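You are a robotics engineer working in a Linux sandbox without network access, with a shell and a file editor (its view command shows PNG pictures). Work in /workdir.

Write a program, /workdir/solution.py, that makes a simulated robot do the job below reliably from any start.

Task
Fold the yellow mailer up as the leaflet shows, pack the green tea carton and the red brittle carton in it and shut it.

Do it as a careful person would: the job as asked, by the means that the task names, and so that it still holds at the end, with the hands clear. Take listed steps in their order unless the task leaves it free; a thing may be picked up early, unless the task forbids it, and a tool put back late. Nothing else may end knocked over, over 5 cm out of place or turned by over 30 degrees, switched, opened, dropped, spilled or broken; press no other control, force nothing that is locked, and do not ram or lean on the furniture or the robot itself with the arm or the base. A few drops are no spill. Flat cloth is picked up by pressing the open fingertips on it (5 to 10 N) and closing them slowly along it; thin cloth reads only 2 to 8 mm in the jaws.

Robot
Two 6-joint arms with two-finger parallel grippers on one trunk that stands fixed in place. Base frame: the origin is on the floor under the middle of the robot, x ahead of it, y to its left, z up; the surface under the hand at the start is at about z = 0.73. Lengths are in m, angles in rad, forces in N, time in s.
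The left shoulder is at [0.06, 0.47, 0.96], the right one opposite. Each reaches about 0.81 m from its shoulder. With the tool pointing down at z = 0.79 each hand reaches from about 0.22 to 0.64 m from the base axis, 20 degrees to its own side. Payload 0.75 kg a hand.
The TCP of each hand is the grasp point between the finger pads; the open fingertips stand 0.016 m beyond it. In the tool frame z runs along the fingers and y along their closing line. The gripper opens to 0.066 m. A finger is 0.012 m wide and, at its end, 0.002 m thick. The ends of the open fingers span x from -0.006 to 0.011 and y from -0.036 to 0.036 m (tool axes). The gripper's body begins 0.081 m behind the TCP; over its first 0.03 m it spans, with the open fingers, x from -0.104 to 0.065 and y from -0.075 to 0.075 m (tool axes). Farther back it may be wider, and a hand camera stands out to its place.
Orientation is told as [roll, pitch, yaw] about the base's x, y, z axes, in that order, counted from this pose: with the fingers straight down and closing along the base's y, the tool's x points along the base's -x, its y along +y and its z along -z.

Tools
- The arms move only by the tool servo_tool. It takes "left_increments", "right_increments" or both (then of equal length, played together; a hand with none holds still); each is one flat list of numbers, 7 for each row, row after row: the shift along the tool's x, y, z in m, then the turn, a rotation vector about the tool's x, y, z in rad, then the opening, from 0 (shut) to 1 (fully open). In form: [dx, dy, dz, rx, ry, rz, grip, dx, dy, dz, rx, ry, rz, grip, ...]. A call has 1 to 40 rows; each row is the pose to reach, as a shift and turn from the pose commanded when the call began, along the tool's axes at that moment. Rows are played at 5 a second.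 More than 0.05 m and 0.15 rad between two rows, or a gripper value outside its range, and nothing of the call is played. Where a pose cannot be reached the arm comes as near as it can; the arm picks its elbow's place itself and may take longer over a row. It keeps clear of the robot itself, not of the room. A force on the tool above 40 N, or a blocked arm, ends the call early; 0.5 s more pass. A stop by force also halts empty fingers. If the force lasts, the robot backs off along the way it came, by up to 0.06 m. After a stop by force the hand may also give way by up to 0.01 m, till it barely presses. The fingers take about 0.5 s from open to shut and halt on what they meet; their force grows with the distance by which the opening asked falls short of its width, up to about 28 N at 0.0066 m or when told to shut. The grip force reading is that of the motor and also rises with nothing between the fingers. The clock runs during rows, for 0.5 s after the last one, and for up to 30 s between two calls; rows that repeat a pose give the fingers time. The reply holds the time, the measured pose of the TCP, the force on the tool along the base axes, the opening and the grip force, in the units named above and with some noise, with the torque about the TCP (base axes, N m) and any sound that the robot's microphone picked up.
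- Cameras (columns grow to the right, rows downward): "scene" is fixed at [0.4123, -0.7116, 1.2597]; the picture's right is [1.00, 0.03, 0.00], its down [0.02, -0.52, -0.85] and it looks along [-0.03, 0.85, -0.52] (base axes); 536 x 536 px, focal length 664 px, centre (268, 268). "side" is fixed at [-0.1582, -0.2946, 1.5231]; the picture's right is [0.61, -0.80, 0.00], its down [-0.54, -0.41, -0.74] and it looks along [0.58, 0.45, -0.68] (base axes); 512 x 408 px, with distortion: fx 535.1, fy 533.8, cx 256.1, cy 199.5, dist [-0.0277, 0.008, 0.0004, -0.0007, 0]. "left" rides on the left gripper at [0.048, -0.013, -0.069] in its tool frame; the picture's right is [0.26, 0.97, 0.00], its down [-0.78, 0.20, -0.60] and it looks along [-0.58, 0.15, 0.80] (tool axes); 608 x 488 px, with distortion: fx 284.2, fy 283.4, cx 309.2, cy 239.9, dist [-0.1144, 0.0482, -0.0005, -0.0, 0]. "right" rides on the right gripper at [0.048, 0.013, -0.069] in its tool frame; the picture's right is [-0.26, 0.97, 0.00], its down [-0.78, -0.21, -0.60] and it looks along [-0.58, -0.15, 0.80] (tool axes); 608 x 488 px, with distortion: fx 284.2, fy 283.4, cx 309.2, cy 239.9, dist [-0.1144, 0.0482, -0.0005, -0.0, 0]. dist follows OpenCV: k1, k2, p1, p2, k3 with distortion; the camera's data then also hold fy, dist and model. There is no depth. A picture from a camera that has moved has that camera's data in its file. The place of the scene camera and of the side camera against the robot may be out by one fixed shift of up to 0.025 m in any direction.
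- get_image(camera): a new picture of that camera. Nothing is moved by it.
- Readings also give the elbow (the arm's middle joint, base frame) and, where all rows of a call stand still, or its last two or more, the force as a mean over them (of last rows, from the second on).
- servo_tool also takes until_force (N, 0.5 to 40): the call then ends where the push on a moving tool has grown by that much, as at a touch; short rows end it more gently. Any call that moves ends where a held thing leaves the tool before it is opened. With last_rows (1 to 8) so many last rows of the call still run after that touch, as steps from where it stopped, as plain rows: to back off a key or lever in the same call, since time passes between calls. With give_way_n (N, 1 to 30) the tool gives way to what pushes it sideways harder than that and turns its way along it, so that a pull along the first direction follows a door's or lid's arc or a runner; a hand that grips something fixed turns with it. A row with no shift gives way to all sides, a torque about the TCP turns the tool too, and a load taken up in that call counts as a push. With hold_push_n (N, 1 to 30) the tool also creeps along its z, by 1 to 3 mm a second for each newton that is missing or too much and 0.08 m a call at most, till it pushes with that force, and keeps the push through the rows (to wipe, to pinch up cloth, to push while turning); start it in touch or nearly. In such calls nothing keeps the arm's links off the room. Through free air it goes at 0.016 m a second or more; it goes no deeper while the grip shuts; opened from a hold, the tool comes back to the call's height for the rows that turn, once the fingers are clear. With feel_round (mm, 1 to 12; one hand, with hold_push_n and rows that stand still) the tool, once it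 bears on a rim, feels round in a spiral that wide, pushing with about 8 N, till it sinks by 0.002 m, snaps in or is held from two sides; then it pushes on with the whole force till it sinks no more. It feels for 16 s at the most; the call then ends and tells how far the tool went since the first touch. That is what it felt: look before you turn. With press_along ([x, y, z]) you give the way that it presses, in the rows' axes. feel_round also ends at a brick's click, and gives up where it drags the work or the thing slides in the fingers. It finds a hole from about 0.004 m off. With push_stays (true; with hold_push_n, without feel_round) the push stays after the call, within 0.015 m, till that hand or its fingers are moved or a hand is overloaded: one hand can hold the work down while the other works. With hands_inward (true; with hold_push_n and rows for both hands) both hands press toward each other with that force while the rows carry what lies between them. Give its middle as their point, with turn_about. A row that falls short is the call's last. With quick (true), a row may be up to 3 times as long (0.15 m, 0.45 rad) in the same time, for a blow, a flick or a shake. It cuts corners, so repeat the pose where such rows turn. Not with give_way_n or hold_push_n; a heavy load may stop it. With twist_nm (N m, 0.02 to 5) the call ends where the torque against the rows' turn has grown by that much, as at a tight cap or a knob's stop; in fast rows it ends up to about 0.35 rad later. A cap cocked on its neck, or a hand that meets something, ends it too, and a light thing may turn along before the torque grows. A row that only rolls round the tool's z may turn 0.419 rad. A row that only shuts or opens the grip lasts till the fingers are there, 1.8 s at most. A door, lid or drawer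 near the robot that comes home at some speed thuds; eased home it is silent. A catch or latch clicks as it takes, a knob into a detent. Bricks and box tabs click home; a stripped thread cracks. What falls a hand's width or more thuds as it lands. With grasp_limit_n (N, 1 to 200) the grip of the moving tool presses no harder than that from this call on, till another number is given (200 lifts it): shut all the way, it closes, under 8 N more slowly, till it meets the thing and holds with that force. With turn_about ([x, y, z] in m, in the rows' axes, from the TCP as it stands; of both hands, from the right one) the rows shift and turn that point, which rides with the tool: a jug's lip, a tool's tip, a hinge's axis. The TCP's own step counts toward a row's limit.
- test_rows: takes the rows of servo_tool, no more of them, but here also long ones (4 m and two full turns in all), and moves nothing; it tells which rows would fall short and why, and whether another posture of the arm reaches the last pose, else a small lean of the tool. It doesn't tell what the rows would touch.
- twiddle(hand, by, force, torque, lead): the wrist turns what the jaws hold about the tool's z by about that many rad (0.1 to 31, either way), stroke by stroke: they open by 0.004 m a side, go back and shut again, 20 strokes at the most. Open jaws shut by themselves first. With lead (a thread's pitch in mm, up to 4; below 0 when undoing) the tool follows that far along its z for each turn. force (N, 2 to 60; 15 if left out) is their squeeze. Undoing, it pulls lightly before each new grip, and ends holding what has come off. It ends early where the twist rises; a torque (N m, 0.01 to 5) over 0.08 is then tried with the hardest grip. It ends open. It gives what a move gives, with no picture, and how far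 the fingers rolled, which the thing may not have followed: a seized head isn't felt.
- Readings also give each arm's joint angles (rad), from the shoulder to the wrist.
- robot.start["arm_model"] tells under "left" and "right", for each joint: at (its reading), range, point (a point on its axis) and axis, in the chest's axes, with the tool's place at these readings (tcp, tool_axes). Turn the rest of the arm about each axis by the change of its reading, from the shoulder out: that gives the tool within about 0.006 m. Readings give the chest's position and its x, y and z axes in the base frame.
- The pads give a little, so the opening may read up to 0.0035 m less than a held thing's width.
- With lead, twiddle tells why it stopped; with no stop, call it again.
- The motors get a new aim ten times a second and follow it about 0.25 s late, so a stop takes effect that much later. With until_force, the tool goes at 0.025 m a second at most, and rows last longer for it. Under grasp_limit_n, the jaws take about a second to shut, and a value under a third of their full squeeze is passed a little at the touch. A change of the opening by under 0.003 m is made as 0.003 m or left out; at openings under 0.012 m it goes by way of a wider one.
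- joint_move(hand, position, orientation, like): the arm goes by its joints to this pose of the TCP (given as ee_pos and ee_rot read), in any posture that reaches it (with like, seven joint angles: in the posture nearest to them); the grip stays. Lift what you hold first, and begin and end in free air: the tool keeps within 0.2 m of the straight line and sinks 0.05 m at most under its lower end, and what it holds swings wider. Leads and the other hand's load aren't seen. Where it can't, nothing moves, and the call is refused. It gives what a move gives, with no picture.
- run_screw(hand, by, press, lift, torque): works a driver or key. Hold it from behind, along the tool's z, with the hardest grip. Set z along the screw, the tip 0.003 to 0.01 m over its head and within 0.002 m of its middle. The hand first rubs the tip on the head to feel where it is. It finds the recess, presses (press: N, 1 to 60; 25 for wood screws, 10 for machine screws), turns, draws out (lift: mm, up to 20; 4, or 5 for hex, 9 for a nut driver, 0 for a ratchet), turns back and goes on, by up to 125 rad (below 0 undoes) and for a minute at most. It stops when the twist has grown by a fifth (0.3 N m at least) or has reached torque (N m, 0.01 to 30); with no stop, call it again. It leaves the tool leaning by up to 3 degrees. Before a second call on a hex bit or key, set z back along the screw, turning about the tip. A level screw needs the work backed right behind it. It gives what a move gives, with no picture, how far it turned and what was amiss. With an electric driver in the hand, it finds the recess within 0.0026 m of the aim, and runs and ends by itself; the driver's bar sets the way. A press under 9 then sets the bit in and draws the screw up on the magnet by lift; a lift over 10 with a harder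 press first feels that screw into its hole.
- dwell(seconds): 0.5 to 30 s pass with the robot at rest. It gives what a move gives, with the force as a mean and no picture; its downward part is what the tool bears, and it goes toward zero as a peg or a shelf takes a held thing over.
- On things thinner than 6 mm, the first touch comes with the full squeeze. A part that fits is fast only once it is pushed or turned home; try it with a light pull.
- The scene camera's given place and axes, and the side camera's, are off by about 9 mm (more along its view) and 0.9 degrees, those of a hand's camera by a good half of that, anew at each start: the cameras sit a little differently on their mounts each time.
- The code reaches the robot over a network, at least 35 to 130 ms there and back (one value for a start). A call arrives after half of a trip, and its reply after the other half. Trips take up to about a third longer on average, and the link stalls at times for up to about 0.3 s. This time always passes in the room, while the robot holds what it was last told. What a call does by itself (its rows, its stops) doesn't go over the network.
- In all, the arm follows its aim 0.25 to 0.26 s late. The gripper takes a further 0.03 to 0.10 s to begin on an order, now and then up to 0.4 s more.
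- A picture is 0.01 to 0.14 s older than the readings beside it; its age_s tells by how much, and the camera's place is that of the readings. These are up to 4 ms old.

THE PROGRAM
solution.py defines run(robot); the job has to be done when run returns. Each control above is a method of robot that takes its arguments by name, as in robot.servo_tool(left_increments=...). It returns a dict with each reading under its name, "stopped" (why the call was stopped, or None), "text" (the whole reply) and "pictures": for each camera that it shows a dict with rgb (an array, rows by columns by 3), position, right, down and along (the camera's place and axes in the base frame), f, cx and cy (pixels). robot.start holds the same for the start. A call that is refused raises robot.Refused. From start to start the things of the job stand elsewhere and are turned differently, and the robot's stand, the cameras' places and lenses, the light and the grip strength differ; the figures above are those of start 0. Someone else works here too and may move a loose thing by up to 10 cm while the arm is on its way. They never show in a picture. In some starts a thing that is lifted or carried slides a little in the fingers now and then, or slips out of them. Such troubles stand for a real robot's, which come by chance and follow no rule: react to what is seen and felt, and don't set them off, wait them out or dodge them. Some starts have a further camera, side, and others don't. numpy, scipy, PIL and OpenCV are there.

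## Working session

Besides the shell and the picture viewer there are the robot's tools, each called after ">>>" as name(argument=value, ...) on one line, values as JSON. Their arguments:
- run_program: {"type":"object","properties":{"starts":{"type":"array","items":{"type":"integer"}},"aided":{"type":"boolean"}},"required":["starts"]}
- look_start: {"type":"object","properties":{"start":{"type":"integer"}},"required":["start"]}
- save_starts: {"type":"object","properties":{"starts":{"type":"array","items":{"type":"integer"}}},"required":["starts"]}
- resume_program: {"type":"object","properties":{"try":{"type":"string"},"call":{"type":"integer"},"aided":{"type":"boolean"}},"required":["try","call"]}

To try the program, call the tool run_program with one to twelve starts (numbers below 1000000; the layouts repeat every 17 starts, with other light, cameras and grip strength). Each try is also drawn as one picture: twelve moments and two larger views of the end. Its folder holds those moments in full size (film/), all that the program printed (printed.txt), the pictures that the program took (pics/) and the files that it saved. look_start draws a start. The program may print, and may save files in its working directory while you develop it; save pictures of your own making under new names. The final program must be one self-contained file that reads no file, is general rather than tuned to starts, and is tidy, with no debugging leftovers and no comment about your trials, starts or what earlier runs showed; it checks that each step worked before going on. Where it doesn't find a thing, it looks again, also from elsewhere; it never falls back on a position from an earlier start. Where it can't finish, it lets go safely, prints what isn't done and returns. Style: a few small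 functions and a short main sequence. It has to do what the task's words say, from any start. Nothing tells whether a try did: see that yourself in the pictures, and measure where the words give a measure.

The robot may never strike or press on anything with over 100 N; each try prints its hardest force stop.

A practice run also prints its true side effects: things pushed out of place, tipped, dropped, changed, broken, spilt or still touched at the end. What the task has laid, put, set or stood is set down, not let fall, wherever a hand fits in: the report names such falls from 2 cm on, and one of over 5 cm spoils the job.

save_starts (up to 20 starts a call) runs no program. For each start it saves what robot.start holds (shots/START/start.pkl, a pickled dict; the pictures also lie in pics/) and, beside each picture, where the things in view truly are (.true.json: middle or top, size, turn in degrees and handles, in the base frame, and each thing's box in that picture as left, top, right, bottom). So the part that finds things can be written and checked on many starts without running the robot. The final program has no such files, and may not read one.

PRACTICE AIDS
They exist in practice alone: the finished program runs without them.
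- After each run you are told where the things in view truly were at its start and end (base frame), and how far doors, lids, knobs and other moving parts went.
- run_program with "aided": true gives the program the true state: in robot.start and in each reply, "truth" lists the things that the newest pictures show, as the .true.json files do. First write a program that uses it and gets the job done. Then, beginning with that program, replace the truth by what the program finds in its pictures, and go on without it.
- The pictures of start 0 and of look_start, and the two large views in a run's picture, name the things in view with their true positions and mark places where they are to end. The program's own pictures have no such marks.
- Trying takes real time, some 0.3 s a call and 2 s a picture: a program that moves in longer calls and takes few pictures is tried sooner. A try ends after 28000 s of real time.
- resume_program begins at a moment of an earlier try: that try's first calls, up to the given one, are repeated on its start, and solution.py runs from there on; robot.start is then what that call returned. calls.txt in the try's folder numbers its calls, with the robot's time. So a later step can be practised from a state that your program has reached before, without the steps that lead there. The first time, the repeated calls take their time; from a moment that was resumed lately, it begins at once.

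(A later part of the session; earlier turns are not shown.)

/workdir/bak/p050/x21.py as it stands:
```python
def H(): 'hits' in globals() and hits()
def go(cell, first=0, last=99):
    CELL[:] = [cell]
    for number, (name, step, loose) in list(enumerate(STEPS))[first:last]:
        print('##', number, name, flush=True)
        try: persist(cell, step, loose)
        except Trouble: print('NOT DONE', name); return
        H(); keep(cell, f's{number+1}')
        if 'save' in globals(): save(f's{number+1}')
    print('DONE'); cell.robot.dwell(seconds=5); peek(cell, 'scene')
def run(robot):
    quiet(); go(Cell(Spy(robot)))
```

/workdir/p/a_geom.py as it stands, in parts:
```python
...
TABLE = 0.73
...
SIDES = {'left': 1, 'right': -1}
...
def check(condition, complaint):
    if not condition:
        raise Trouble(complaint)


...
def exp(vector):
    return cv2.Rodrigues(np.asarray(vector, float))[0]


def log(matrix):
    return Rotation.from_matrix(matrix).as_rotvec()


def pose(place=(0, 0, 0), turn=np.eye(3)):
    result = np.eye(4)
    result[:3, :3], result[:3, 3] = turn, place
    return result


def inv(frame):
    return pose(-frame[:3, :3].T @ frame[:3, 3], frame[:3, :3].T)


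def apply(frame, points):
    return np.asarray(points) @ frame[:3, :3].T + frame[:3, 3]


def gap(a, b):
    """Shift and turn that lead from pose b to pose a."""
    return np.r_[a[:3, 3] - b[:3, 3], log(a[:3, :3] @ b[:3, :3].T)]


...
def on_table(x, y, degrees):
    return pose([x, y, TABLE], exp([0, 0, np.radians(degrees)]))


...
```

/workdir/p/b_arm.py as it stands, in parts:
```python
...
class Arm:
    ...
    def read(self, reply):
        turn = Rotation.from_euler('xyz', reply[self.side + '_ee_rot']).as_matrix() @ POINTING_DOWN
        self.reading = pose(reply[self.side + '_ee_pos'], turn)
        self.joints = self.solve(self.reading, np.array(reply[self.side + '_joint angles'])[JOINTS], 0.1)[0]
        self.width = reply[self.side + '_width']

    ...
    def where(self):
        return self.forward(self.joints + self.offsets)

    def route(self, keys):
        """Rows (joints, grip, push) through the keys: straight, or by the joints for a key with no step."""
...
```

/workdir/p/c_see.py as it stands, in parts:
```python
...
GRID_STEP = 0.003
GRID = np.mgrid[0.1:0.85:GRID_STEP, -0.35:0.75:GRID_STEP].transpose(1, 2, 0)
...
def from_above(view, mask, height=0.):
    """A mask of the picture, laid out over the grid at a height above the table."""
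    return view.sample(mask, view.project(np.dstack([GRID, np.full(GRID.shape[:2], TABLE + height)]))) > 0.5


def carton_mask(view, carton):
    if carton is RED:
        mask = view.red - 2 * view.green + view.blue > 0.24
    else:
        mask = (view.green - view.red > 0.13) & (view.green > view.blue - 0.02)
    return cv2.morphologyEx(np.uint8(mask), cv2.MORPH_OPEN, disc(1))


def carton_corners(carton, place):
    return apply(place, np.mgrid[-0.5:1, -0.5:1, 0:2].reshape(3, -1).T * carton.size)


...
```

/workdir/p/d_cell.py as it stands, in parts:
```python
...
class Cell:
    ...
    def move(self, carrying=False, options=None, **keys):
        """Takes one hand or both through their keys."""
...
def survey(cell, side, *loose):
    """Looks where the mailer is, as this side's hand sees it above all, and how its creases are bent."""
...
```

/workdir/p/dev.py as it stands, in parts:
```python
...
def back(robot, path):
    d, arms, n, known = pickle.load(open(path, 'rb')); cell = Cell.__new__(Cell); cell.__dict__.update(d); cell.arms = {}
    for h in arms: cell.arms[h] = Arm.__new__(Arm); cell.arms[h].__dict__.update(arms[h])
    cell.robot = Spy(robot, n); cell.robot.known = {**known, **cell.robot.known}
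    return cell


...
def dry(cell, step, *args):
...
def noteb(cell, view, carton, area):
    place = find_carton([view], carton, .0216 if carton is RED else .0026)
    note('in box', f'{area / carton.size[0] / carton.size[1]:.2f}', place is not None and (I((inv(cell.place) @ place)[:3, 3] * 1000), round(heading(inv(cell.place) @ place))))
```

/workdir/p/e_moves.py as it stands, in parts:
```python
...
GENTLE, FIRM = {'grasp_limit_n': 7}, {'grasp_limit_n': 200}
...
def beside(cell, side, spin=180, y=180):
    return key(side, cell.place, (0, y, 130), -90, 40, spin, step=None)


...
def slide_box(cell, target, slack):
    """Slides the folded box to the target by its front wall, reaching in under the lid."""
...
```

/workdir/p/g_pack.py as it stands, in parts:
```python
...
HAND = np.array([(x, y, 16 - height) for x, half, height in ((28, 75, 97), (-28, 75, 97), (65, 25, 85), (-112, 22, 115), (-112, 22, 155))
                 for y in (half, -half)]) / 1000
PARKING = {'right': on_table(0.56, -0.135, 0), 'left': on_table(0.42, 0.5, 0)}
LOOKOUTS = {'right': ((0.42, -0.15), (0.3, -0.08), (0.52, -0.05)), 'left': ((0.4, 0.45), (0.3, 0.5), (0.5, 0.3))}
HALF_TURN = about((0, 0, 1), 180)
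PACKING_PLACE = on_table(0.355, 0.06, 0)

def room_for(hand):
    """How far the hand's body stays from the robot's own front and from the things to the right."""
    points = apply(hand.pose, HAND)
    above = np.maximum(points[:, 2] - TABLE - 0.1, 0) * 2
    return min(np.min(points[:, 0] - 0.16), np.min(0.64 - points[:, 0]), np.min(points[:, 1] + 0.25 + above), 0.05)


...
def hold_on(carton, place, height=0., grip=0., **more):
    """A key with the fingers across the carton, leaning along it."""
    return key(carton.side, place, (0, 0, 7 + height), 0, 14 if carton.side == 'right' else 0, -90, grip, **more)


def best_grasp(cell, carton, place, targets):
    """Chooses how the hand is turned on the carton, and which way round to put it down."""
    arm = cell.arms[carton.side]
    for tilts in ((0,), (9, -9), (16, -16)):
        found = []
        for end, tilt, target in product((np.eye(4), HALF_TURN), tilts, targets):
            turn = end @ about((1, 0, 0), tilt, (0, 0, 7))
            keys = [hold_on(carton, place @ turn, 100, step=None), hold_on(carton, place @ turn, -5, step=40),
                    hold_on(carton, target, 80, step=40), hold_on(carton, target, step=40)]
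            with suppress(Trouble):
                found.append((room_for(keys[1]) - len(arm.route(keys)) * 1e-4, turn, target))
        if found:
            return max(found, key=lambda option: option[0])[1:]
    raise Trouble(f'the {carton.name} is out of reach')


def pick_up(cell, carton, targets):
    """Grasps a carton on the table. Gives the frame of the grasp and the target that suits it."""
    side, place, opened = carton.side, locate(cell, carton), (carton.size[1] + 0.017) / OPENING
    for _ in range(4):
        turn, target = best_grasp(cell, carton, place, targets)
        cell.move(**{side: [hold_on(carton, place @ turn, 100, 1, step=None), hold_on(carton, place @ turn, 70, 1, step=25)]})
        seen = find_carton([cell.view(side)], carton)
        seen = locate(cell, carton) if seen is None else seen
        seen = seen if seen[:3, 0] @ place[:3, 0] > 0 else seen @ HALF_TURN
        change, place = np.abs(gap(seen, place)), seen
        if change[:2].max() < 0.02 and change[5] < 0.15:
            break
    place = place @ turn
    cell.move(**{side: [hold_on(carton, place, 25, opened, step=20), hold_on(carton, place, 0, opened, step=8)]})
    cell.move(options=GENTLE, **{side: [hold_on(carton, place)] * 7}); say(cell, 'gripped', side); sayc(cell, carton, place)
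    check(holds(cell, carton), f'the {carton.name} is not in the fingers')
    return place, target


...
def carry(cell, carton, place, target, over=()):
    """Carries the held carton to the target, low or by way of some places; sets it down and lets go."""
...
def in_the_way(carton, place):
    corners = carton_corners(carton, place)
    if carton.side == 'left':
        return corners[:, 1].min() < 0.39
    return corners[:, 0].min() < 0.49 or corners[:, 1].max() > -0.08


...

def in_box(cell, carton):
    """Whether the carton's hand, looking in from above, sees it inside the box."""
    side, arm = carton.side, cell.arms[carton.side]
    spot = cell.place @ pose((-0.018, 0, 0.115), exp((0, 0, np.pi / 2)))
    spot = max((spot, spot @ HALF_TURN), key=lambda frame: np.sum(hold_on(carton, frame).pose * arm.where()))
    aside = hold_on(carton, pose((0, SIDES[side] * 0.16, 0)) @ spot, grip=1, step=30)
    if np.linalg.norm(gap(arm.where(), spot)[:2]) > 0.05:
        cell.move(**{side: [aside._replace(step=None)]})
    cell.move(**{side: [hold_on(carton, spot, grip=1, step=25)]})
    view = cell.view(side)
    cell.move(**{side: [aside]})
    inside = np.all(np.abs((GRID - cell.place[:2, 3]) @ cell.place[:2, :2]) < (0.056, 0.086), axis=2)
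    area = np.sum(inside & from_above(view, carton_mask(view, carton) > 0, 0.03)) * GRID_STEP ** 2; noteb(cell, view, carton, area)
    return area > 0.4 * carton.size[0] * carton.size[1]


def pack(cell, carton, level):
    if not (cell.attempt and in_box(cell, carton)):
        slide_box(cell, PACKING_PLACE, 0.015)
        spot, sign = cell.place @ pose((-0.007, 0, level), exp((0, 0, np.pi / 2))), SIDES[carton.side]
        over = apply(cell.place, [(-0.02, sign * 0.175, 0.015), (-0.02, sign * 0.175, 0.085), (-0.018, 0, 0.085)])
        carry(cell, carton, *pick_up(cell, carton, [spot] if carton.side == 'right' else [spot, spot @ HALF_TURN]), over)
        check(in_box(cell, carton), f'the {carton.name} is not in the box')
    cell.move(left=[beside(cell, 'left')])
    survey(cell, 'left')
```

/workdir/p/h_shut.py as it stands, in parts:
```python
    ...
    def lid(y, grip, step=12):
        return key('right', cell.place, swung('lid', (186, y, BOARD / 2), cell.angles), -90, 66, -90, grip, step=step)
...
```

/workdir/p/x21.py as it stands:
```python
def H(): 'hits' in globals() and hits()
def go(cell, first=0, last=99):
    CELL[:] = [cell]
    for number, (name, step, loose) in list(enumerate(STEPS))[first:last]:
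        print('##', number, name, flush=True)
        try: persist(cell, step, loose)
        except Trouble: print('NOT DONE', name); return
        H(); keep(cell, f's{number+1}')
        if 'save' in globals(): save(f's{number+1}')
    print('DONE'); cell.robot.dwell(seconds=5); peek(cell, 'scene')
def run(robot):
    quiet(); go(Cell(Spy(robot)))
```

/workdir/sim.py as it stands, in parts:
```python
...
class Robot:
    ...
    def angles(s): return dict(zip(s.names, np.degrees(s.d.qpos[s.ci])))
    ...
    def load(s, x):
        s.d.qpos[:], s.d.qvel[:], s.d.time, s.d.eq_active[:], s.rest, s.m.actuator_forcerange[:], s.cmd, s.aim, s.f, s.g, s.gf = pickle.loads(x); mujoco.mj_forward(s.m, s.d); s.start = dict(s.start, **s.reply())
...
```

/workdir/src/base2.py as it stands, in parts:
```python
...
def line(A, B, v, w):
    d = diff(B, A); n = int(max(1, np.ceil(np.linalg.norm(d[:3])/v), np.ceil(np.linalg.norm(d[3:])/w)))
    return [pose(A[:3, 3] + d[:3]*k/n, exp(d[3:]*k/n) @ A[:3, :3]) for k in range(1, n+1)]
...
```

```bash
cd /workdir && tail -12 /tmp/rep9.txt | cut -c1-150; grep HITS /tmp/rep9.txt | cut -c1-420; cat > /tmp/t.py <<'EOF'
import pickle, numpy as np, cv2
from itertools import product
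R = pickle.load(open('/tmp/rows.pkl','rb'))
def box(x0,x1,y0,y1,h0,h1): return [(x,y,16-h) for x in np.linspace(x0,x1,6) for y in np.linspace(y0,y1,6) for h in np.linspace(h0,h1,4)]
B = np.array(box(-28,28,-75,75,97,115)+box(-35,15,-20,20,115,200)+box(-112,-35,-22,22,113,155)+box(28,65,-30,30,85,110)+box(-50,50,-50,50,170,230))/1000
img = np.full((1000,700,3),255,'u1')
col = {3:(255,0,0),4:(0,160,0),5:(0,0,255),6:(200,0,200),7:(0,180,220),11:(90,90,90),12:(0,0,0)}
for st, side, T, g in R:
    if st not in col: continue
    F = np.array([(x, s*(g*33+h*25.5/60), 16-h) for h in (0,20,40,60,80) for s in (1,-1) for x in (-h*28/60, h*28/60)])/1000
    P = np.r_[B,F] @ T[:3,:3].T + T[:3,3]
    for p in P[P[:,2] < .73+.033]: cv2.circle(img, (int((p[0]-.1)*1000), int((.65-p[1])*1000)), 2, col[st], -1)
for x in np.arange(.2,.8,.1): cv2.line(img,(int((x-.1)*1000+.5),0),(int((x-.1)*1000+.5),1000),(200,200,200)); cv2.putText(img,f'{x:.1f}',(int((x-.1)*1000),15),0,.5,0)
for y in np.arange(-.3,.65,.1): cv2.line(img,(0,int((.65-y)*1000+.5)),(700,int((.65-y)*1000+.5)),(200,200,200)); cv2.putText(img,f'{y:.1f}',(0,int((.65-y)*1000)),0,.5,0)
cv2.imwrite('/workdir/v/a.png', img)
EOF
python3 /tmp/t.py
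```

```text
Trouble: the lid does not stay shut.
326 t582 TROUBLE  | 332,27 -8 | 
338   SEE 117 0.54 328,27,-8 moved -3,1,0 vs -1,0,0 lid 91(102) TF 70(76) LFE 80(89) LBE 78(89) LWT 126(88) LIW 68(92) LLW 52(88) RBE 81(89) ROW 80(89
339 t597 pinch err 14,-10,20 w13 F -3,6,23 | 337,3 -7 | FW 90 BW 91 lid 92 TF 88
Trouble: the front wall is not in the fingers.
339 t597 TROUBLE  | 337,3 -7 | 
351   SEE 126 0.57 328,10,-9 moved 0,-17,-1 vs -2,4,0 FW 84(87) BW 91 lid 85(91) TF 90 LFE 81(89) LBE 76(89) LOW 94(89) LWT 129(88) LIW 71(92) LLW 65(
353 t620 pressed err -7,-1,-4 w-2 F -2,2,10 | 318,9 -12 | FW 87 BW 89 lid 94 TF 85
359   SEE 112 0.52 312,10,-12 moved -17,0,-3 vs -2,0,0 lid 85(94) TF 90(85) LFE 78(89) LBE 75(89) LWT 125(88) LIW 70(92) LLW 67(88) RFE 93(89) RBE 80(
   HITS LWT/l.f 12 FW/l.p f 14 LLW/l.p f 32 LLW/l.f 28 RLW/r.p f 15 RLW/r.f 0 TF/l.f 1 l.rail/lid ~6mm l.rail/TF ~10mm l.rail/LLW ~10mm l.cam/table ~9
DONE
361 t625 peek  | 310,11 -13 | 
   HITS red brittle carton/r.p f 7
   HITS ROW/r.f 14 LOW/l.f 17 RLW/r.f 15 table/l.f 31 LLW/l.p f 10 LLW/l.f 9 base/r.f 10 lid/l.p f 5 r.rail/RLW 1 r.block/lid ~5mm r.block/TF 0 r.block/RLW ~10mm
   HITS LOW/l.f 23 ROW/r.f 19 FW/r.f 15 LLW/l.p f 29 LLW/l.f 23 r.rail/ROW ~2mm r.rail/RWT ~7mm r.rail/RIW ~10mm base/r.f 14 FW/l.p f 5 FW/l.f 14
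   HITS ROW/r.f 12 LOW/l.f 11 RIW/r.f 21 l.cam/table ~7mm LLW/l.f 2 LBE/l.f 1 BW/l.f 9 lid/l.f 0
   HITS FW/r.p f 14 l.rail/table ~6mm LBE/l.f 3 l.rail/LIW ~10mm l.rail/LWT ~11mm l.cam/LFE ~10mm LFE/l.f 3 LIW/l.p f 11 LIW/l.f 3 BW/r.p f 7 RLW/r.p f 3 RBE/r.p f 3 l.block/TF ~1mm LOW/l.p f 13 l.block/lid ~1mm l.block/LLW ~1mm l.cam/FW ~8mm l.cam/LWT ~9mm l.cam/LIW ~10mm l.cam/LOW ~10mm LWT/l.f 21
   HITS FW/l.p f 13 r.rail/table ~6mm RBE/r.f 4 r.rail/r.tabs ~12mm r.cam/RFE ~7mm r.rail/RIW ~8mm r.rail/RWT ~10mm RFE/r.f 2 RIW/r.p f 12 RIW/r.f 2 l.block/r.rail ~11mm ROW/r.p f 12 r.cam/FW ~5mm r.cam/RWT ~5mm r.cam/RIW ~6mm r.cam/ROW ~5mm RWT/r.f 22
   HITS red brittle carton/r.p f 4
   HITS LWT/l.f 10 FW/l.p f 12 green tea carton/l.p f 6 l.rail/lid 1 l.rail/TF ~10mm FW/l.f 0
   HITS red brittle carton/r.p f 12 r.rail/TF ~8mm r.rail/lid ~0mm
   HITS LWT/l.f 11 FW/l.p f 13 lid/r.p f 11 RLW/r.p f 5 TF/l.p f 12 l.rail/LLW ~7mm LLW/l.f 1
   HITS LWT/l.f 12 FW/l.p f 14 LLW/l.p f 32 LLW/l.f 28 RLW/r.p f 15 RLW/r.f 0 TF/l.f 1 l.rail/lid ~6mm l.rail/TF ~10mm l.rail/LLW ~10mm l.cam/table ~9mm TF/r.f 5 BW/l.f 4 r.cam/lid ~10mm r.cam/TF ~9mm lid/r.f 30 lid/l.f 28
```

View /workdir/v/a.png

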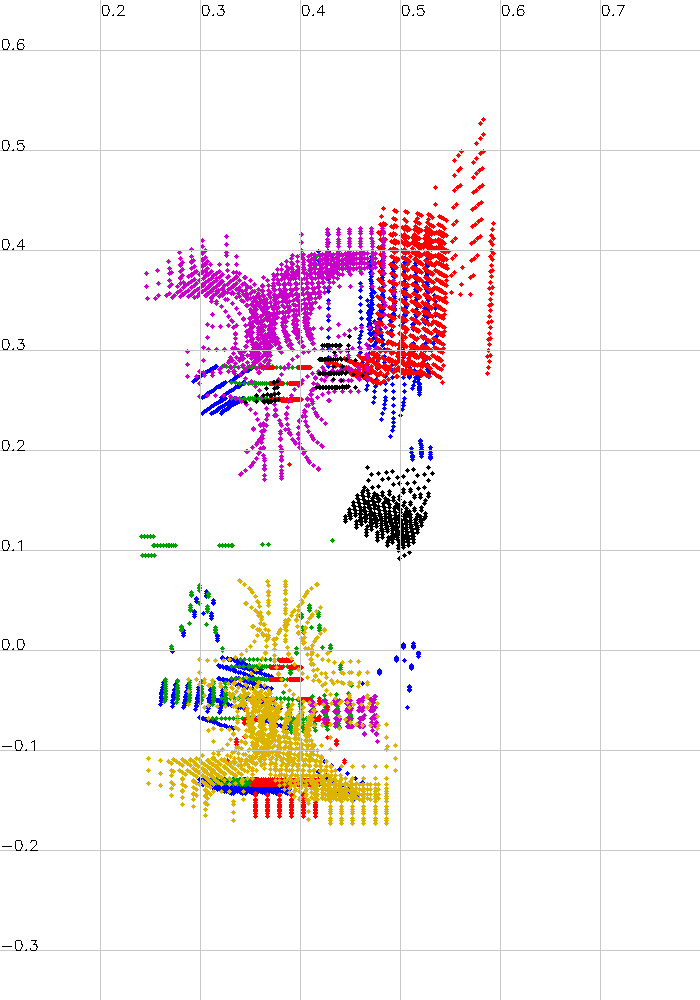

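```bash
cd /workdir && python3 - <<'EOF'
def sub(path, old, new):
    s = open(path).read(); assert s.count(old) == 1, (path, old, s.count(old)); open(path, 'w').write(s.replace(old, new))
P = 'p/g_pack.py'
sub(P, "'left': on_table(0.42, 0.5, 0)}", "'left': on_table(0.39, 0.5, 0)}")
sub(P, '''def room_for(hand):
    """How far the hand's body stays from the robot's own front and from the things to the right."""
    points = apply(hand.pose, HAND)
    above = np.maximum(points[:, 2] - TABLE - 0.1, 0) * 2
    return min(np.min(points[:, 0] - 0.16), np.min(0.64 - points[:, 0]), np.min(points[:, 1] + 0.25 + above), 0.05)
''', '''def room_for(cell, hand):
    """How well the hand's body keeps clear of the robot's own front, the things around and the raised lid."""
    x, y, z = apply(hand.pose, HAND).T
    rooms = [x - 0.16, 0.64 - x, y + 0.25 + np.maximum(z - TABLE - 0.1, 0) * 2]
    if cell.angles['back wall'] > 60:
        x, y, _ = apply(inv(cell.place) @ hand.pose, HAND).T
        rooms.append(np.hypot(x - 0.06, np.maximum(np.abs(y) - 0.138, 0)))
    return np.min(rooms, axis=1).clip(max=0.05).sum()
''')
sub(P, '''                found.append((room_for(keys[1]) - len(arm.route(keys)) * 1e-4, turn, target))
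''', '''                joints = np.array([row[0] for row in arm.route(keys)])
                leeway = min(0.1, np.abs(joints[:, None] - arm.limits).min())
                found.append((room_for(cell, keys[1]) + leeway / 5 - len(joints) * 1e-4, turn, target))
''')
sub(P, '''    cell.move(options=GENTLE, **{side: [hold_on(carton, place)] * 7})''', '''    check(gap(cell.arms[side].where(), hold_on(carton, place).pose)[2] < 0.006, 'the fingers have landed on something')
    cell.move(options=GENTLE, **{side: [hold_on(carton, place)] * 7})''')
sub(P, '''    corners = carton_corners(carton, place)
    if carton.side == 'left':
        return corners[:, 1].min() < 0.39
    return corners[:, 0].min() < 0.49 or corners[:, 1].max() > -0.08
''', '''    x, y, _ = carton_corners(carton, place).T
    if carton.side == 'left':
        return np.any(y < 0.44 + np.maximum(x - 0.46, 0))
    return x.min() < 0.495 or y.max() > -0.08
''')
s = open(P).read()
s = s[:s.index('def in_box')] + '''def in_box(cell, carton):
    """Whether the carton's hand, looking in from above, sees it inside the box."""
    side, arm = carton.side, cell.arms[carton.side]
    turns = [exp((0, 0, sign * np.pi / 2)) for sign in (1, -1)]
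    turn = max(turns, key=lambda one: np.sum(hold_on(carton, cell.place @ pose(turn=one)).pose * arm.where()))
    above, aside = (hold_on(carton, cell.place @ pose((-0.018, y, 0.115), turn), grip=1, step=25) for y in (0, SIDES[side] * 0.18))
    if np.linalg.norm(gap(arm.where(), above.pose)[:2]) > 0.05:
        cell.move(**{side: [aside._replace(step=None)]})
    cell.move(**{side: [above]})
    view = cell.view(side)
    cell.move(**{side: [aside]})
    cell.move(left=[beside(cell, 'left')])
    survey(cell, 'left')
    inside = np.all(np.abs((GRID - cell.place[:2, 3]) @ cell.place[:2, :2]) < (0.056, 0.086), axis=2)
    area = np.sum(inside & from_above(view, carton_mask(view, carton) > 0, 0.03)) * GRID_STEP ** 2; noteb(cell, view, carton, area)
    return area > 0.12 * carton.size[0] * carton.size[1]


def pack(cell, carton, level):
    """Carries a carton low to the side of the box, keeping clear of the lid, and over the wall into it."""
    slide_box(cell, PACKING_PLACE, 0.015)
    if cell.attempt and in_box(cell, carton):
        return
    spot, sign = cell.place @ pose((-0.007, 0, level), exp((0, 0, np.pi / 2))), SIDES[carton.side]
    place, target = pick_up(cell, carton, [spot, spot @ HALF_TURN] if carton.side == 'left' else [spot])
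    x, y, _ = (inv(cell.place) @ place)[:3, 3]
    lane = [(x, max(y, 0.29), 0.015), (-0.02, 0.29, 0.015)] if carton.side == 'left' else []
    over = [(-0.02, sign * 0.175, 0.015), (-0.02, sign * 0.175, 0.085), (-0.018, 0, 0.085)]
    carry(cell, carton, place, target, apply(cell.place, lane + over))
    check(in_box(cell, carton), f'the {carton.name} is not in the box')
'''
open(P, 'w').write(s)
EOF
cat > /tmp/t.py <<'EOF'
import sys
for f in ('a_geom','b_arm','c_see','d_cell','e_moves','f_fold','g_pack','h_shut','m_main','dev'): exec(open(f'/workdir/p/{f}.py').read())
class R: start = {'t': 0}; Refused = Exception
cell = back(R, '/workdir/runs/050_start24/s4.state')
for a in cell.arms.values(): a.adrift = False
for x in (.382, .394):
  for bw in (42, 50, 56, 62):
    out = []
    for w in (0, 15, 25, 45, 60):
        cell.place = on_table(x, .12, 2); cell.angles.update({'back wall': bw, 'left lid wing': w, 'lid': 1})
        out.append(dry(cell, crease_front_wall))
    print(x, bw, out)
EOF
python3 /tmp/t.py; python3 rep.py p/x21.py "
setup((.377,.12,0), ('left','right'), dict(mu=.8, kc=.018), False, FW=89, BW=89)
cell.move(**{s: [beside(cell, s)] for s in SIDES}); put('green tea carton', .51, .33, 76); r.hits = {}
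go(cell, 8, 11); cell.attempt = 1; withdraw(cell); pack(cell, GREEN, .0026); withdraw(cell); pack(cell, RED, .02)" 2>&1 | cut -c1-250
```

```text
0.382 42 ['l10j1 22N r22j1 21N', 'l10j1 22N r22j1 21N', 'l10j1 22N r22j1 21N', 'l10j1 22N r22j1 21N', 'l10j1 22N r22j1 21N']
0.382 50 ['l14j1 21N r22j1 21N', 'l14j1 21N r22j1 21N', 'l14j1 21N r22j1 21N', 'l14j1 21N r22j1 21N', 'l14j1 21N r22j1 21N']
0.382 56 ['l11j5 20N r22j1 21N', 'l11j5 20N r22j1 21N', 'l11j5 20N r22j1 21N', 'l11j5 20N r22j1 21N', 'l11j5 20N r22j1 21N']
0.382 62 ['l2j5 19N r22j1 21N', 'l2j5 19N r22j1 21N', 'l2j5 19N r22j1 21N', 'l2j5 19N r22j1 21N', 'l2j5 19N r22j1 21N']
0.394 42 ['l8j1 23N r21j1 21N', 'l8j1 23N r21j1 21N', 'l8j1 23N r21j1 21N', 'l8j1 23N r21j1 21N', 'l8j1 23N r21j1 21N']
0.394 50 ['l13j1 22N r21j1 21N', 'l13j1 22N r21j1 21N', 'l13j1 22N r21j1 21N', 'l13j1 22N r21j1 21N', 'l13j1 22N r21j1 21N']
0.394 56 ['l12j5 21N r21j1 21N', 'l12j5 21N r21j1 21N', 'l12j5 21N r21j1 21N', 'l12j5 21N r21j1 21N', 'l12j5 21N r21j1 21N']
0.394 62 ['l4j5 20N r21j1 21N', 'l4j5 20N r21j1 21N', 'l4j5 20N r21j1 21N', 'l4j5 20N r21j1 21N', 'l4j5 20N r21j1 21N']
     anchored left 0,0,0,0,1,0
     anchored right 0,0,-5,-8,4,0
## 8 fetch the red carton
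11 t12 gripped err 0,0,0 w42 F -4,-4,6 | 375,120 -0 | FW 89 BW 88 LFE 90 LBE 90 LOW 90 LWT 90 LIW 90 RFE 90 RBE 90 ROW 90 RWT 90 RIW 90
     red 565,-129,730 1 true 560,-130,739 0 tilt 0
13 t18 set err -1,-1,0 w42 F 0,-1,12 | 374,120 -0 | 
     red 335,-115,730 90 true 334,-120,738 90 tilt 0
   HITS red brittle carton/r.p f 12
## 9 pack the green carton
15 t25 pinch err 1,-1,2 w3 F -10,9,17 | 378,120 0 tilt 1 | FW 91 LWT 93 LIW 87
20   SEE 142 0.61 358,63,0 moved 3,3,0 vs 0,1,0 LOW 83(89) LWT 89(93)
27 t39 gripped err 0,0,0 w44 F 2,-1,7 | 357,62 -0 | BW 86
     gre 510,330,730 76 true 510,330,740 76 tilt 0
29 t47 set err 0,1,0 w44 F -11,13,9 | 355,62 -0 | BW 82 lid -1.9
     gre 351,63,733 90 true 351,63,742 89 tilt 0
38   SEE 156 0.64 355,62,-1 moved -4,0,0 vs 0,0,0 BW 82 LOW 83(89) LWT 89(93)
     in box 0.90 ('-4,1,3', 90)
   HITS LWT/l.f 6 FW/l.p f 13 green tea carton/l.p f 11 l.rail/TF ~4mm l.rail/lid 0
## 10 pack the red carton
45 t62 gripped err 0,0,0 w42 F -1,1,9 | 354,62 -0 | 
     red 334,-117,730 91 true 334,-120,739 90 tilt 0
47 t67 set err 0,0,0 w42 F 0,1,7 | 353,62 -0 | 
     red 348,62,752 89 true 347,60,760 89 tilt 0
56   SEE 170 0.66 352,63,-1 moved -3,0,0 vs 0,0,0 LOW 88
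     in box 1.05 ('-6,0,22', 89)
   HITS red brittle carton/r.p f 13 r.rail/lid ~2mm r.rail/TF ~12mm
DONE
58 t73 peek  | 350,62 -0 | 
75   SEE 185 0.67 344,63,0 moved -8,0,0 vs 0,0,0 LWT 95
     in box 0.12 False
Traceback (most recent call last):
  File "/workdir/rep.py", line 31, in <module>
    try: exec(sys.argv[2])
         ~~~~^^^^^^^^^^^^^
  File "<string>", line 4, in <module>
  File "/workdir/p/g_pack.py", line 136, in pack
    if cell.attempt and in_box(cell, carton):
                        ~~~~~~^^^^^^^^^^^^^^
  File "/workdir/p/g_pack.py", line 123, in in_box
    cell.move(**{side: [above]})
    ~~~~~~~~~^^^^^^^^^^^^^^^^^^^
  File "/workdir/p/d_cell.py", line 55, in move
    routes = {side: self.arms[side].route(way) for side, way in keys.items()}
                    ~~~~~~~~~~~~~~~~~~~~~^^^^^
  File "/workdir/p/b_arm.py", line 95, in route
    check(found, f'the {self.side} hand cannot reach {key.pose[:3, 3].round(3)}')
    ~~~~~^^^^^^^^^^^^^^^^^^^^^^^^^^^^^^^^^^^^^^^^^^^^^^^^^^^^^^^^^^^^^^^^^^^^^^^^
  File "/workdir/p/a_geom.py", line 31, in check
    raise Trouble(complaint)
Trouble: the right hand cannot reach [0.326 0.064 0.868]
```

```bash
cd /workdir && python3 - <<'EOF'
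def sub(path, old, new):
    s = open(path).read(); assert s.count(old) == 1, (path, old, s.count(old)); open(path, 'w').write(s.replace(old, new))
P = 'p/g_pack.py'
sub(P, '''def in_box(cell, carton):''', '''def lengthwise(carton):
    """The ways round in which a carton's hand can put it in the box."""
    return [exp((0, 0, sign * np.pi / 2)) for sign in ((1, -1) if carton.side == 'left' else (1,))]


def in_box(cell, carton):''')
sub(P, '''    turns = [exp((0, 0, sign * np.pi / 2)) for sign in (1, -1)]
    turn = max(turns, key''', '''    turn = max(lengthwise(carton), key''')
sub(P, '''    spot, sign = cell.place @ pose((-0.007, 0, level), exp((0, 0, np.pi / 2))), SIDES[carton.side]
    place, target = pick_up(cell, carton, [spot, spot @ HALF_TURN] if carton.side == 'left' else [spot])
    x, y, _ = (inv(cell.place) @ place)[:3, 3]
''', '''    place, target = pick_up(cell, carton, [cell.place @ pose((-0.007, 0, level), turn) for turn in lengthwise(carton)])
    (x, y, _), sign = (inv(cell.place) @ place)[:3, 3], SIDES[carton.side]
''')
EOF
python3 rep.py p/x21.py "
setup((.355,.06,0), ('left','right'), dict(mu=.8, kc=.018), True, FW=89, BW=89)
cell.move(**{s: [beside(cell, s)] for s in SIDES}); r.hits = {}
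cell.attempt = 1; withdraw(cell); pack(cell, RED, .02)" 2>&1 | cut -c1-250; cat > ov <<'EOF'
#!/bin/bash
for d in /workdir/runs/$1_start*; do echo "== ${d##*start}: $(awk '/^## /{s=$2} /^Trouble/{sub(/Trouble: /,""); printf "[%s] %s ", s, substr($0,1,60)} /left the tool/{printf "(%s:lt) ", s} /DONE/{printf "%s", $0}' $d/log.txt)"; done
EOF
chmod +x ov; ./mkp p/x21.py
```

```text
     anchored left 0,0,0,0,1,0
     anchored right 0,0,-5,-8,4,0
20   SEE 164 0.67 348,61,0 moved -7,1,0 vs 0,1,0 RWT 85(90) RIW 82(90)
     in box 1.06 ('-8,2,22', 90)
   HITS r.rail/TF ~0mm
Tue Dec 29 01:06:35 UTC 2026
```

>>> run_program(starts=[34,35,36,37,38,39,41,42,43,46,48,49], aided=true)

```text
start 34: the program ran to its end; ended at 869 s after 428 calls; force stops 0; side effects: none; picture: runs/053_start34/film.png
truly, at the start (base frame, m): yellow mailer middle [0.307, 0.149, 0.731], turned -114.0 degrees; green tea carton middle [0.305, 0.492, 0.739], turned 93.0 degrees; yellow mailer inside top [0.311, 0.147, 0.733], turned -114.0 degrees; red brittle carton middle [0.423, -0.198, 0.738], turned 137.0 degrees; yellow mailer right outer wall middle [0.256, 0.033, 0.731], turned to -0.0 degrees (shut 90.0, open 0.0); yellow mailer right wall top middle [0.242, 0.001, 0.731], turned to 0.0 degrees (shut 90.0, open 0.0); yellow mailer right back ear middle [0.341, 0.008, 0.731], turned to 0.0 degrees (shut 90.0, open 0.0); yellow mailer right inner wall middle [0.227, -0.032, 0.731], turned to 0.0 degrees (shut 90.0, open 0.0); yellow mailer left inner wall middle [0.386, 0.329, 0.731], turned to 0.0 degrees (shut 90.0, open 0.0); yellow mailer right front ear middle [0.18, 0.079, 0.731], turned to -0.0 degrees (shut 90.0, open 0.0); yellow mailer left wall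 top middle [0.372, 0.297, 0.731], turned to 0.0 degrees (shut 90.0, open 0.0); yellow mailer back wall middle [0.388, 0.113, 0.731], turned to -0.0 degrees (shut 90.0, open 0.0); yellow mailer left outer wall middle [0.358, 0.264, 0.731], turned to -0.0 degrees (shut 90.0, open 0.0); yellow mailer right lid wing middle [0.426, -0.02, 0.731], turned to 0.0 degrees (shut 90.0, open 0.0); yellow mailer left front ear middle [0.273, 0.289, 0.731], turned to -0.0 degrees (shut 90.0, open 0.0); yellow mailer front wall middle [0.226, 0.185, 0.731], turned to 0.0 degrees (shut 90.0, open 0.0)
truly, at the end (base frame, m): yellow mailer middle [0.37, 0.035, 0.731], turned -89.0 degrees; yellow mailer right wall top middle [0.372, -0.055, 0.796], turned to 93.6 degrees (shut 90.0, open 0.0); yellow mailer left wall top middle [0.369, 0.126, 0.796], turned to 93.8 degrees (shut 90.0, open 0.0); yellow mailer right outer wall middle [0.372, -0.058, 0.764], turned to 89.6 degrees (shut 90.0, open 0.0); yellow mailer right lid wing middle [0.372, -0.047, 0.771], turned to 89.0 degrees (shut 90.0, open 0.0); yellow mailer left outer wall middle [0.369, 0.129, 0.764], turned to 89.6 degrees (shut 90.0, open 0.0); yellow mailer left lid wing middle [0.37, 0.118, 0.771], turned to 89.0 degrees (shut 90.0, open 0.0); yellow mailer right inner wall middle [0.372, -0.051, 0.764], turned to 85.7 degrees (shut 90.0, open 0.0); yellow mailer left inner wall middle [0.369, 0.122, 0.764], turned to 85.6 degrees (shut 90.0, open 0.0); banded mug middle [0.389, -0.325, 0.77], turned -174.0 degrees; yellow mailer lid middle [0.371, 0.035, 0.795], turned to 90.0 degrees (shut 90.0, open 0.0); banded cup middle [0.282, -0.324, 0.762], turned -174.0 degrees; yellow mailer tuck flap middle [0.316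, 0.035, 0.765], turned to 89.7 degrees (shut 90.0, open 0.0); yellow mailer front wall middle [0.313, 0.034, 0.764], turned to 89.2 degrees (shut 90.0, open 0.0); yellow mailer back wall middle [0.426, 0.036, 0.764], turned to 91.2 degrees (shut 90.0, open 0.0); brass spoon middle [0.49, -0.32, 0.744], turned -90.0 degrees
truly, parts that move: yellow mailer right outer wall turns from 90 (shut) to 0 (open) degrees: -0 at the start, -0 to 90.4 on the way, 89.6 at the end; yellow mailer right wall top turns from 90 (shut) to 0 (open) degrees: 0 at the start, -0.4 to 93.6 on the way, 93.6 at the end; yellow mailer right back ear turns from 90 (shut) to 0 (open) degrees: 0 at the start, -9.4 to 157 on the way, 89.5 at the end; yellow mailer right inner wall turns from 90 (shut) to 0 (open) degrees: 0 at the start, 0 to 107.6 on the way, 85.7 at the end; yellow mailer left inner wall turns from 90 (shut) to 0 (open) degrees: 0 at the start, 0 to 111.2 on the way, 85.6 at the end; yellow mailer right front ear turns from 90 (shut) to 0 (open) degrees: -0 at the start, -37.3 to 148.6 on the way, 89.5 at the end; yellow mailer left wall top turns from 90 (shut) to 0 (open) degrees: 0 at the start, 0 to 96 on the way, 93.8 at the end; yellow mailer back wall turns from 90 (shut) to 0 (open) degrees: -0 at the start, -0 to 140.8 on the way, 91.2 at the end

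start 35: the program ran to its end; ended at 672 s after 342 calls; force stops 0; side effects: none; picture: runs/053_start35/film.png
truly, at the start (base frame, m): yellow mailer middle [0.33, 0.088, 0.731], turned -81.0 degrees; green tea carton middle [0.539, 0.328, 0.739], turned 161.0 degrees; yellow mailer inside top [0.334, 0.088, 0.733], turned -81.0 degrees; red brittle carton middle [0.558, -0.118, 0.738], turned 147.0 degrees; green tea mat middle [0.377, -0.715, 0.732], turned -90.0 degrees; tea setting leaflet middle [0.673, -0.695, 0.863], turned -90.0 degrees; yellow mailer left back ear middle [0.399, 0.215, 0.731], turned to 0.0 degrees (shut 90.0, open 0.0); yellow mailer left outer wall middle [0.31, 0.212, 0.731], turned to -0.0 degrees (shut 90.0, open 0.0); yellow mailer left wall top middle [0.305, 0.248, 0.731], turned to 0.0 degrees (shut 90.0, open 0.0); yellow mailer left inner wall middle [0.299, 0.282, 0.731], turned to 0.0 degrees (shut 90.0, open 0.0); yellow mailer left lid wing middle [0.488, 0.22, 0.731], turned to -0.0 degrees (shut 90.0, open 0.0); yellow mailer back wall middle [0.418, 0.102, 0.731], turned to -0.0 degrees (shut 90.0, open 0.0); yellow mailer left front ear middle [0.225, 0.187, 0.731], turned to -0.0 degrees (shut 90.0, open 0.0); yellow mailer lid middle [0.504, 0.116, 0.731], turned to -0.0 degrees (shut 90.0, open 0.0); small mesh pot middle [0.515, -0.435, 0.774], turned 180.0 degrees; banded mug middle [0.389, -0.416, 0.77], turned 177.0 degrees
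truly, at the end (base frame, m): yellow mailer left wall top middle [0.371, 0.123, 0.796], turned to 93.8 degrees (shut 90.0, open 0.0); yellow mailer right wall top middle [0.371, -0.057, 0.796], turned to 93.9 degrees (shut 90.0, open 0.0); yellow mailer left outer wall middle [0.371, 0.127, 0.764], turned to 89.6 degrees (shut 90.0, open 0.0); yellow mailer right outer wall middle [0.371, -0.06, 0.764], turned to 89.6 degrees (shut 90.0, open 0.0); yellow mailer left lid wing middle [0.372, 0.116, 0.771], turned to 89.0 degrees (shut 90.0, open 0.0); yellow mailer right lid wing middle [0.372, -0.049, 0.771], turned to 89.0 degrees (shut 90.0, open 0.0); yellow mailer left inner wall middle [0.371, 0.12, 0.764], turned to 85.6 degrees (shut 90.0, open 0.0); yellow mailer right inner wall middle [0.371, -0.053, 0.764], turned to 85.4 degrees (shut 90.0, open 0.0); banded mug middle [0.389, -0.325, 0.77], turned -174.0 degrees; banded cup middle [0.282, -0.324, 0.762], turned -174.0 degrees; yellow mailer lid middle [0.371, 0.033, 0.795], turned to 90.8 degrees (shut 90.0, open 0.0); yellow mailer tuck flap middle [0.317, 0.033, 0.764], turned to 88.8 degrees (shut 90.0, open 0.0); yellow mailer front wall middle [0.314, 0.033, 0.764], turned to 89.2 degrees (shut 90.0, open 0.0); yellow mailer back wall middle [0.427, 0.033, 0.764], turned to 91.2 degrees (shut 90.0, open 0.0); brass spoon middle [0.49, -0.32, 0.744], turned -90.0 degrees; cup tray middle [0.34, -0.37, 0.738], turned -90.0 degrees
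truly, parts that move: yellow mailer left back ear turns from 90 (shut) to 0 (open) degrees: 0 at the start, -11 to 160.5 on the way, 89.5 at the end; yellow mailer left outer wall turns from 90 (shut) to 0 (open) degrees: -0 at the start, -0.4 to 90.4 on the way, 89.6 at the end; yellow mailer left wall top turns from 90 (shut) to 0 (open) degrees: 0 at the start, 0 to 95.9 on the way, 93.8 at the end; yellow mailer left inner wall turns from 90 (shut) to 0 (open) degrees: 0 at the start, 0 to 108.6 on the way, 85.6 at the end; yellow mailer left lid wing turns from 90 (shut) to 0 (open) degrees: -0 at the start, -24.4 to 92 on the way, 89 at the end; yellow mailer back wall turns from 90 (shut) to 0 (open) degrees: -0 at the start, -0 to 141.5 on the way, 91.2 at the end; yellow mailer left front ear turns from 90 (shut) to 0 (open) degrees: -0 at the start, -38.3 to 152.7 on the way, 89.5 at the end; yellow mailer lid turns from 90 (shut) to 0 (open) degrees: -0 at the start, -6.4 to 90.8 on the way, 90.8 at the end

start 36: the program ran to its end; ended at 672 s after 345 calls; force stops 0; side effects: none; picture: runs/053_start36/film.png
truly, at the start (base frame, m): yellow mailer middle [0.352, 0.161, 0.731], turned -71.0 degrees; green tea carton middle [0.317, 0.508, 0.739], turned -63.0 degrees; yellow mailer inside top [0.356, 0.162, 0.733], turned -71.0 degrees; red brittle carton middle [0.522, -0.138, 0.738], turned 7.0 degrees; yellow mailer left back ear middle [0.398, 0.298, 0.731], turned to 0.0 degrees (shut 90.0, open 0.0); yellow mailer left wall top middle [0.3, 0.314, 0.731], turned to 0.0 degrees (shut 90.0, open 0.0); yellow mailer left inner wall middle [0.288, 0.347, 0.731], turned to 0.0 degrees (shut 90.0, open 0.0); yellow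 mailer left outer wall middle [0.311, 0.28, 0.731], turned to -0.0 degrees (shut 90.0, open 0.0); yellow mailer right front ear middle [0.307, 0.024, 0.731], turned to -0.0 degrees (shut 90.0, open 0.0); yellow mailer left lid wing middle [0.485, 0.318, 0.731], turned to -0.0 degrees (shut 90.0, open 0.0); yellow mailer right outer wall middle [0.393, 0.042, 0.731], turned to -0.0 degrees (shut 90.0, open 0.0); yellow mailer right wall top middle [0.405, 0.008, 0.731], turned to 0.0 degrees (shut 90.0, open 0.0); yellow mailer right inner wall middle [0.416, -0.026, 0.731], turned to 0.0 degrees (shut 90.0, open 0.0); yellow mailer left front ear middle [0.232, 0.241, 0.731], turned to -0.0 degrees (shut 90.0, open 0.0); yellow mailer front wall middle [0.268, 0.132, 0.731], turned to 0.0 degrees (shut 90.0, open 0.0); yellow mailer back wall middle [0.437, 0.19, 0.731], turned to -0.0 degrees (shut 90.0, open 0.0)
truly, at the end (base frame, m): yellow mailer right wall top middle [0.364, -0.064, 0.796], turned to 94.0 degrees (shut 90.0, open 0.0); yellow mailer left wall top middle [0.369, 0.117, 0.796], turned to 94.4 degrees (shut 90.0, open 0.0); yellow mailer right outer wall middle [0.364, -0.067, 0.764], turned to 89.6 degrees (shut 90.0, open 0.0); yellow mailer left outer wall middle [0.369, 0.12, 0.764], turned to 89.6 degrees (shut 90.0, open 0.0); yellow mailer right lid wing middle [0.365, -0.056, 0.77], turned to 89.0 degrees (shut 90.0, open 0.0); yellow mailer left lid wing middle [0.37, 0.109, 0.77], turned to 89.0 degrees (shut 90.0, open 0.0); yellow mailer right inner wall middle [0.364, -0.06, 0.764], turned to 85.4 degrees (shut 90.0, open 0.0); yellow mailer left inner wall middle [0.369, 0.113, 0.764], turned to 85.0 degrees (shut 90.0, open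 0.0); banded mug middle [0.389, -0.325, 0.77], turned -174.0 degrees; banded cup middle [0.282, -0.324, 0.762], turned -174.0 degrees; yellow mailer lid middle [0.367, 0.027, 0.794], turned to 91.2 degrees (shut 90.0, open 0.0); yellow mailer tuck flap middle [0.313, 0.028, 0.763], turned to 88.4 degrees (shut 90.0, open 0.0); yellow mailer front wall middle [0.31, 0.028, 0.764], turned to 89.2 degrees (shut 90.0, open 0.0); yellow mailer back wall middle [0.422, 0.025, 0.764], turned to 91.2 degrees (shut 90.0, open 0.0); cup tray middle [0.34, -0.37, 0.738], turned -90.0 degrees; brass spoon middle [0.49, -0.32, 0.744], turned -90.0 degrees
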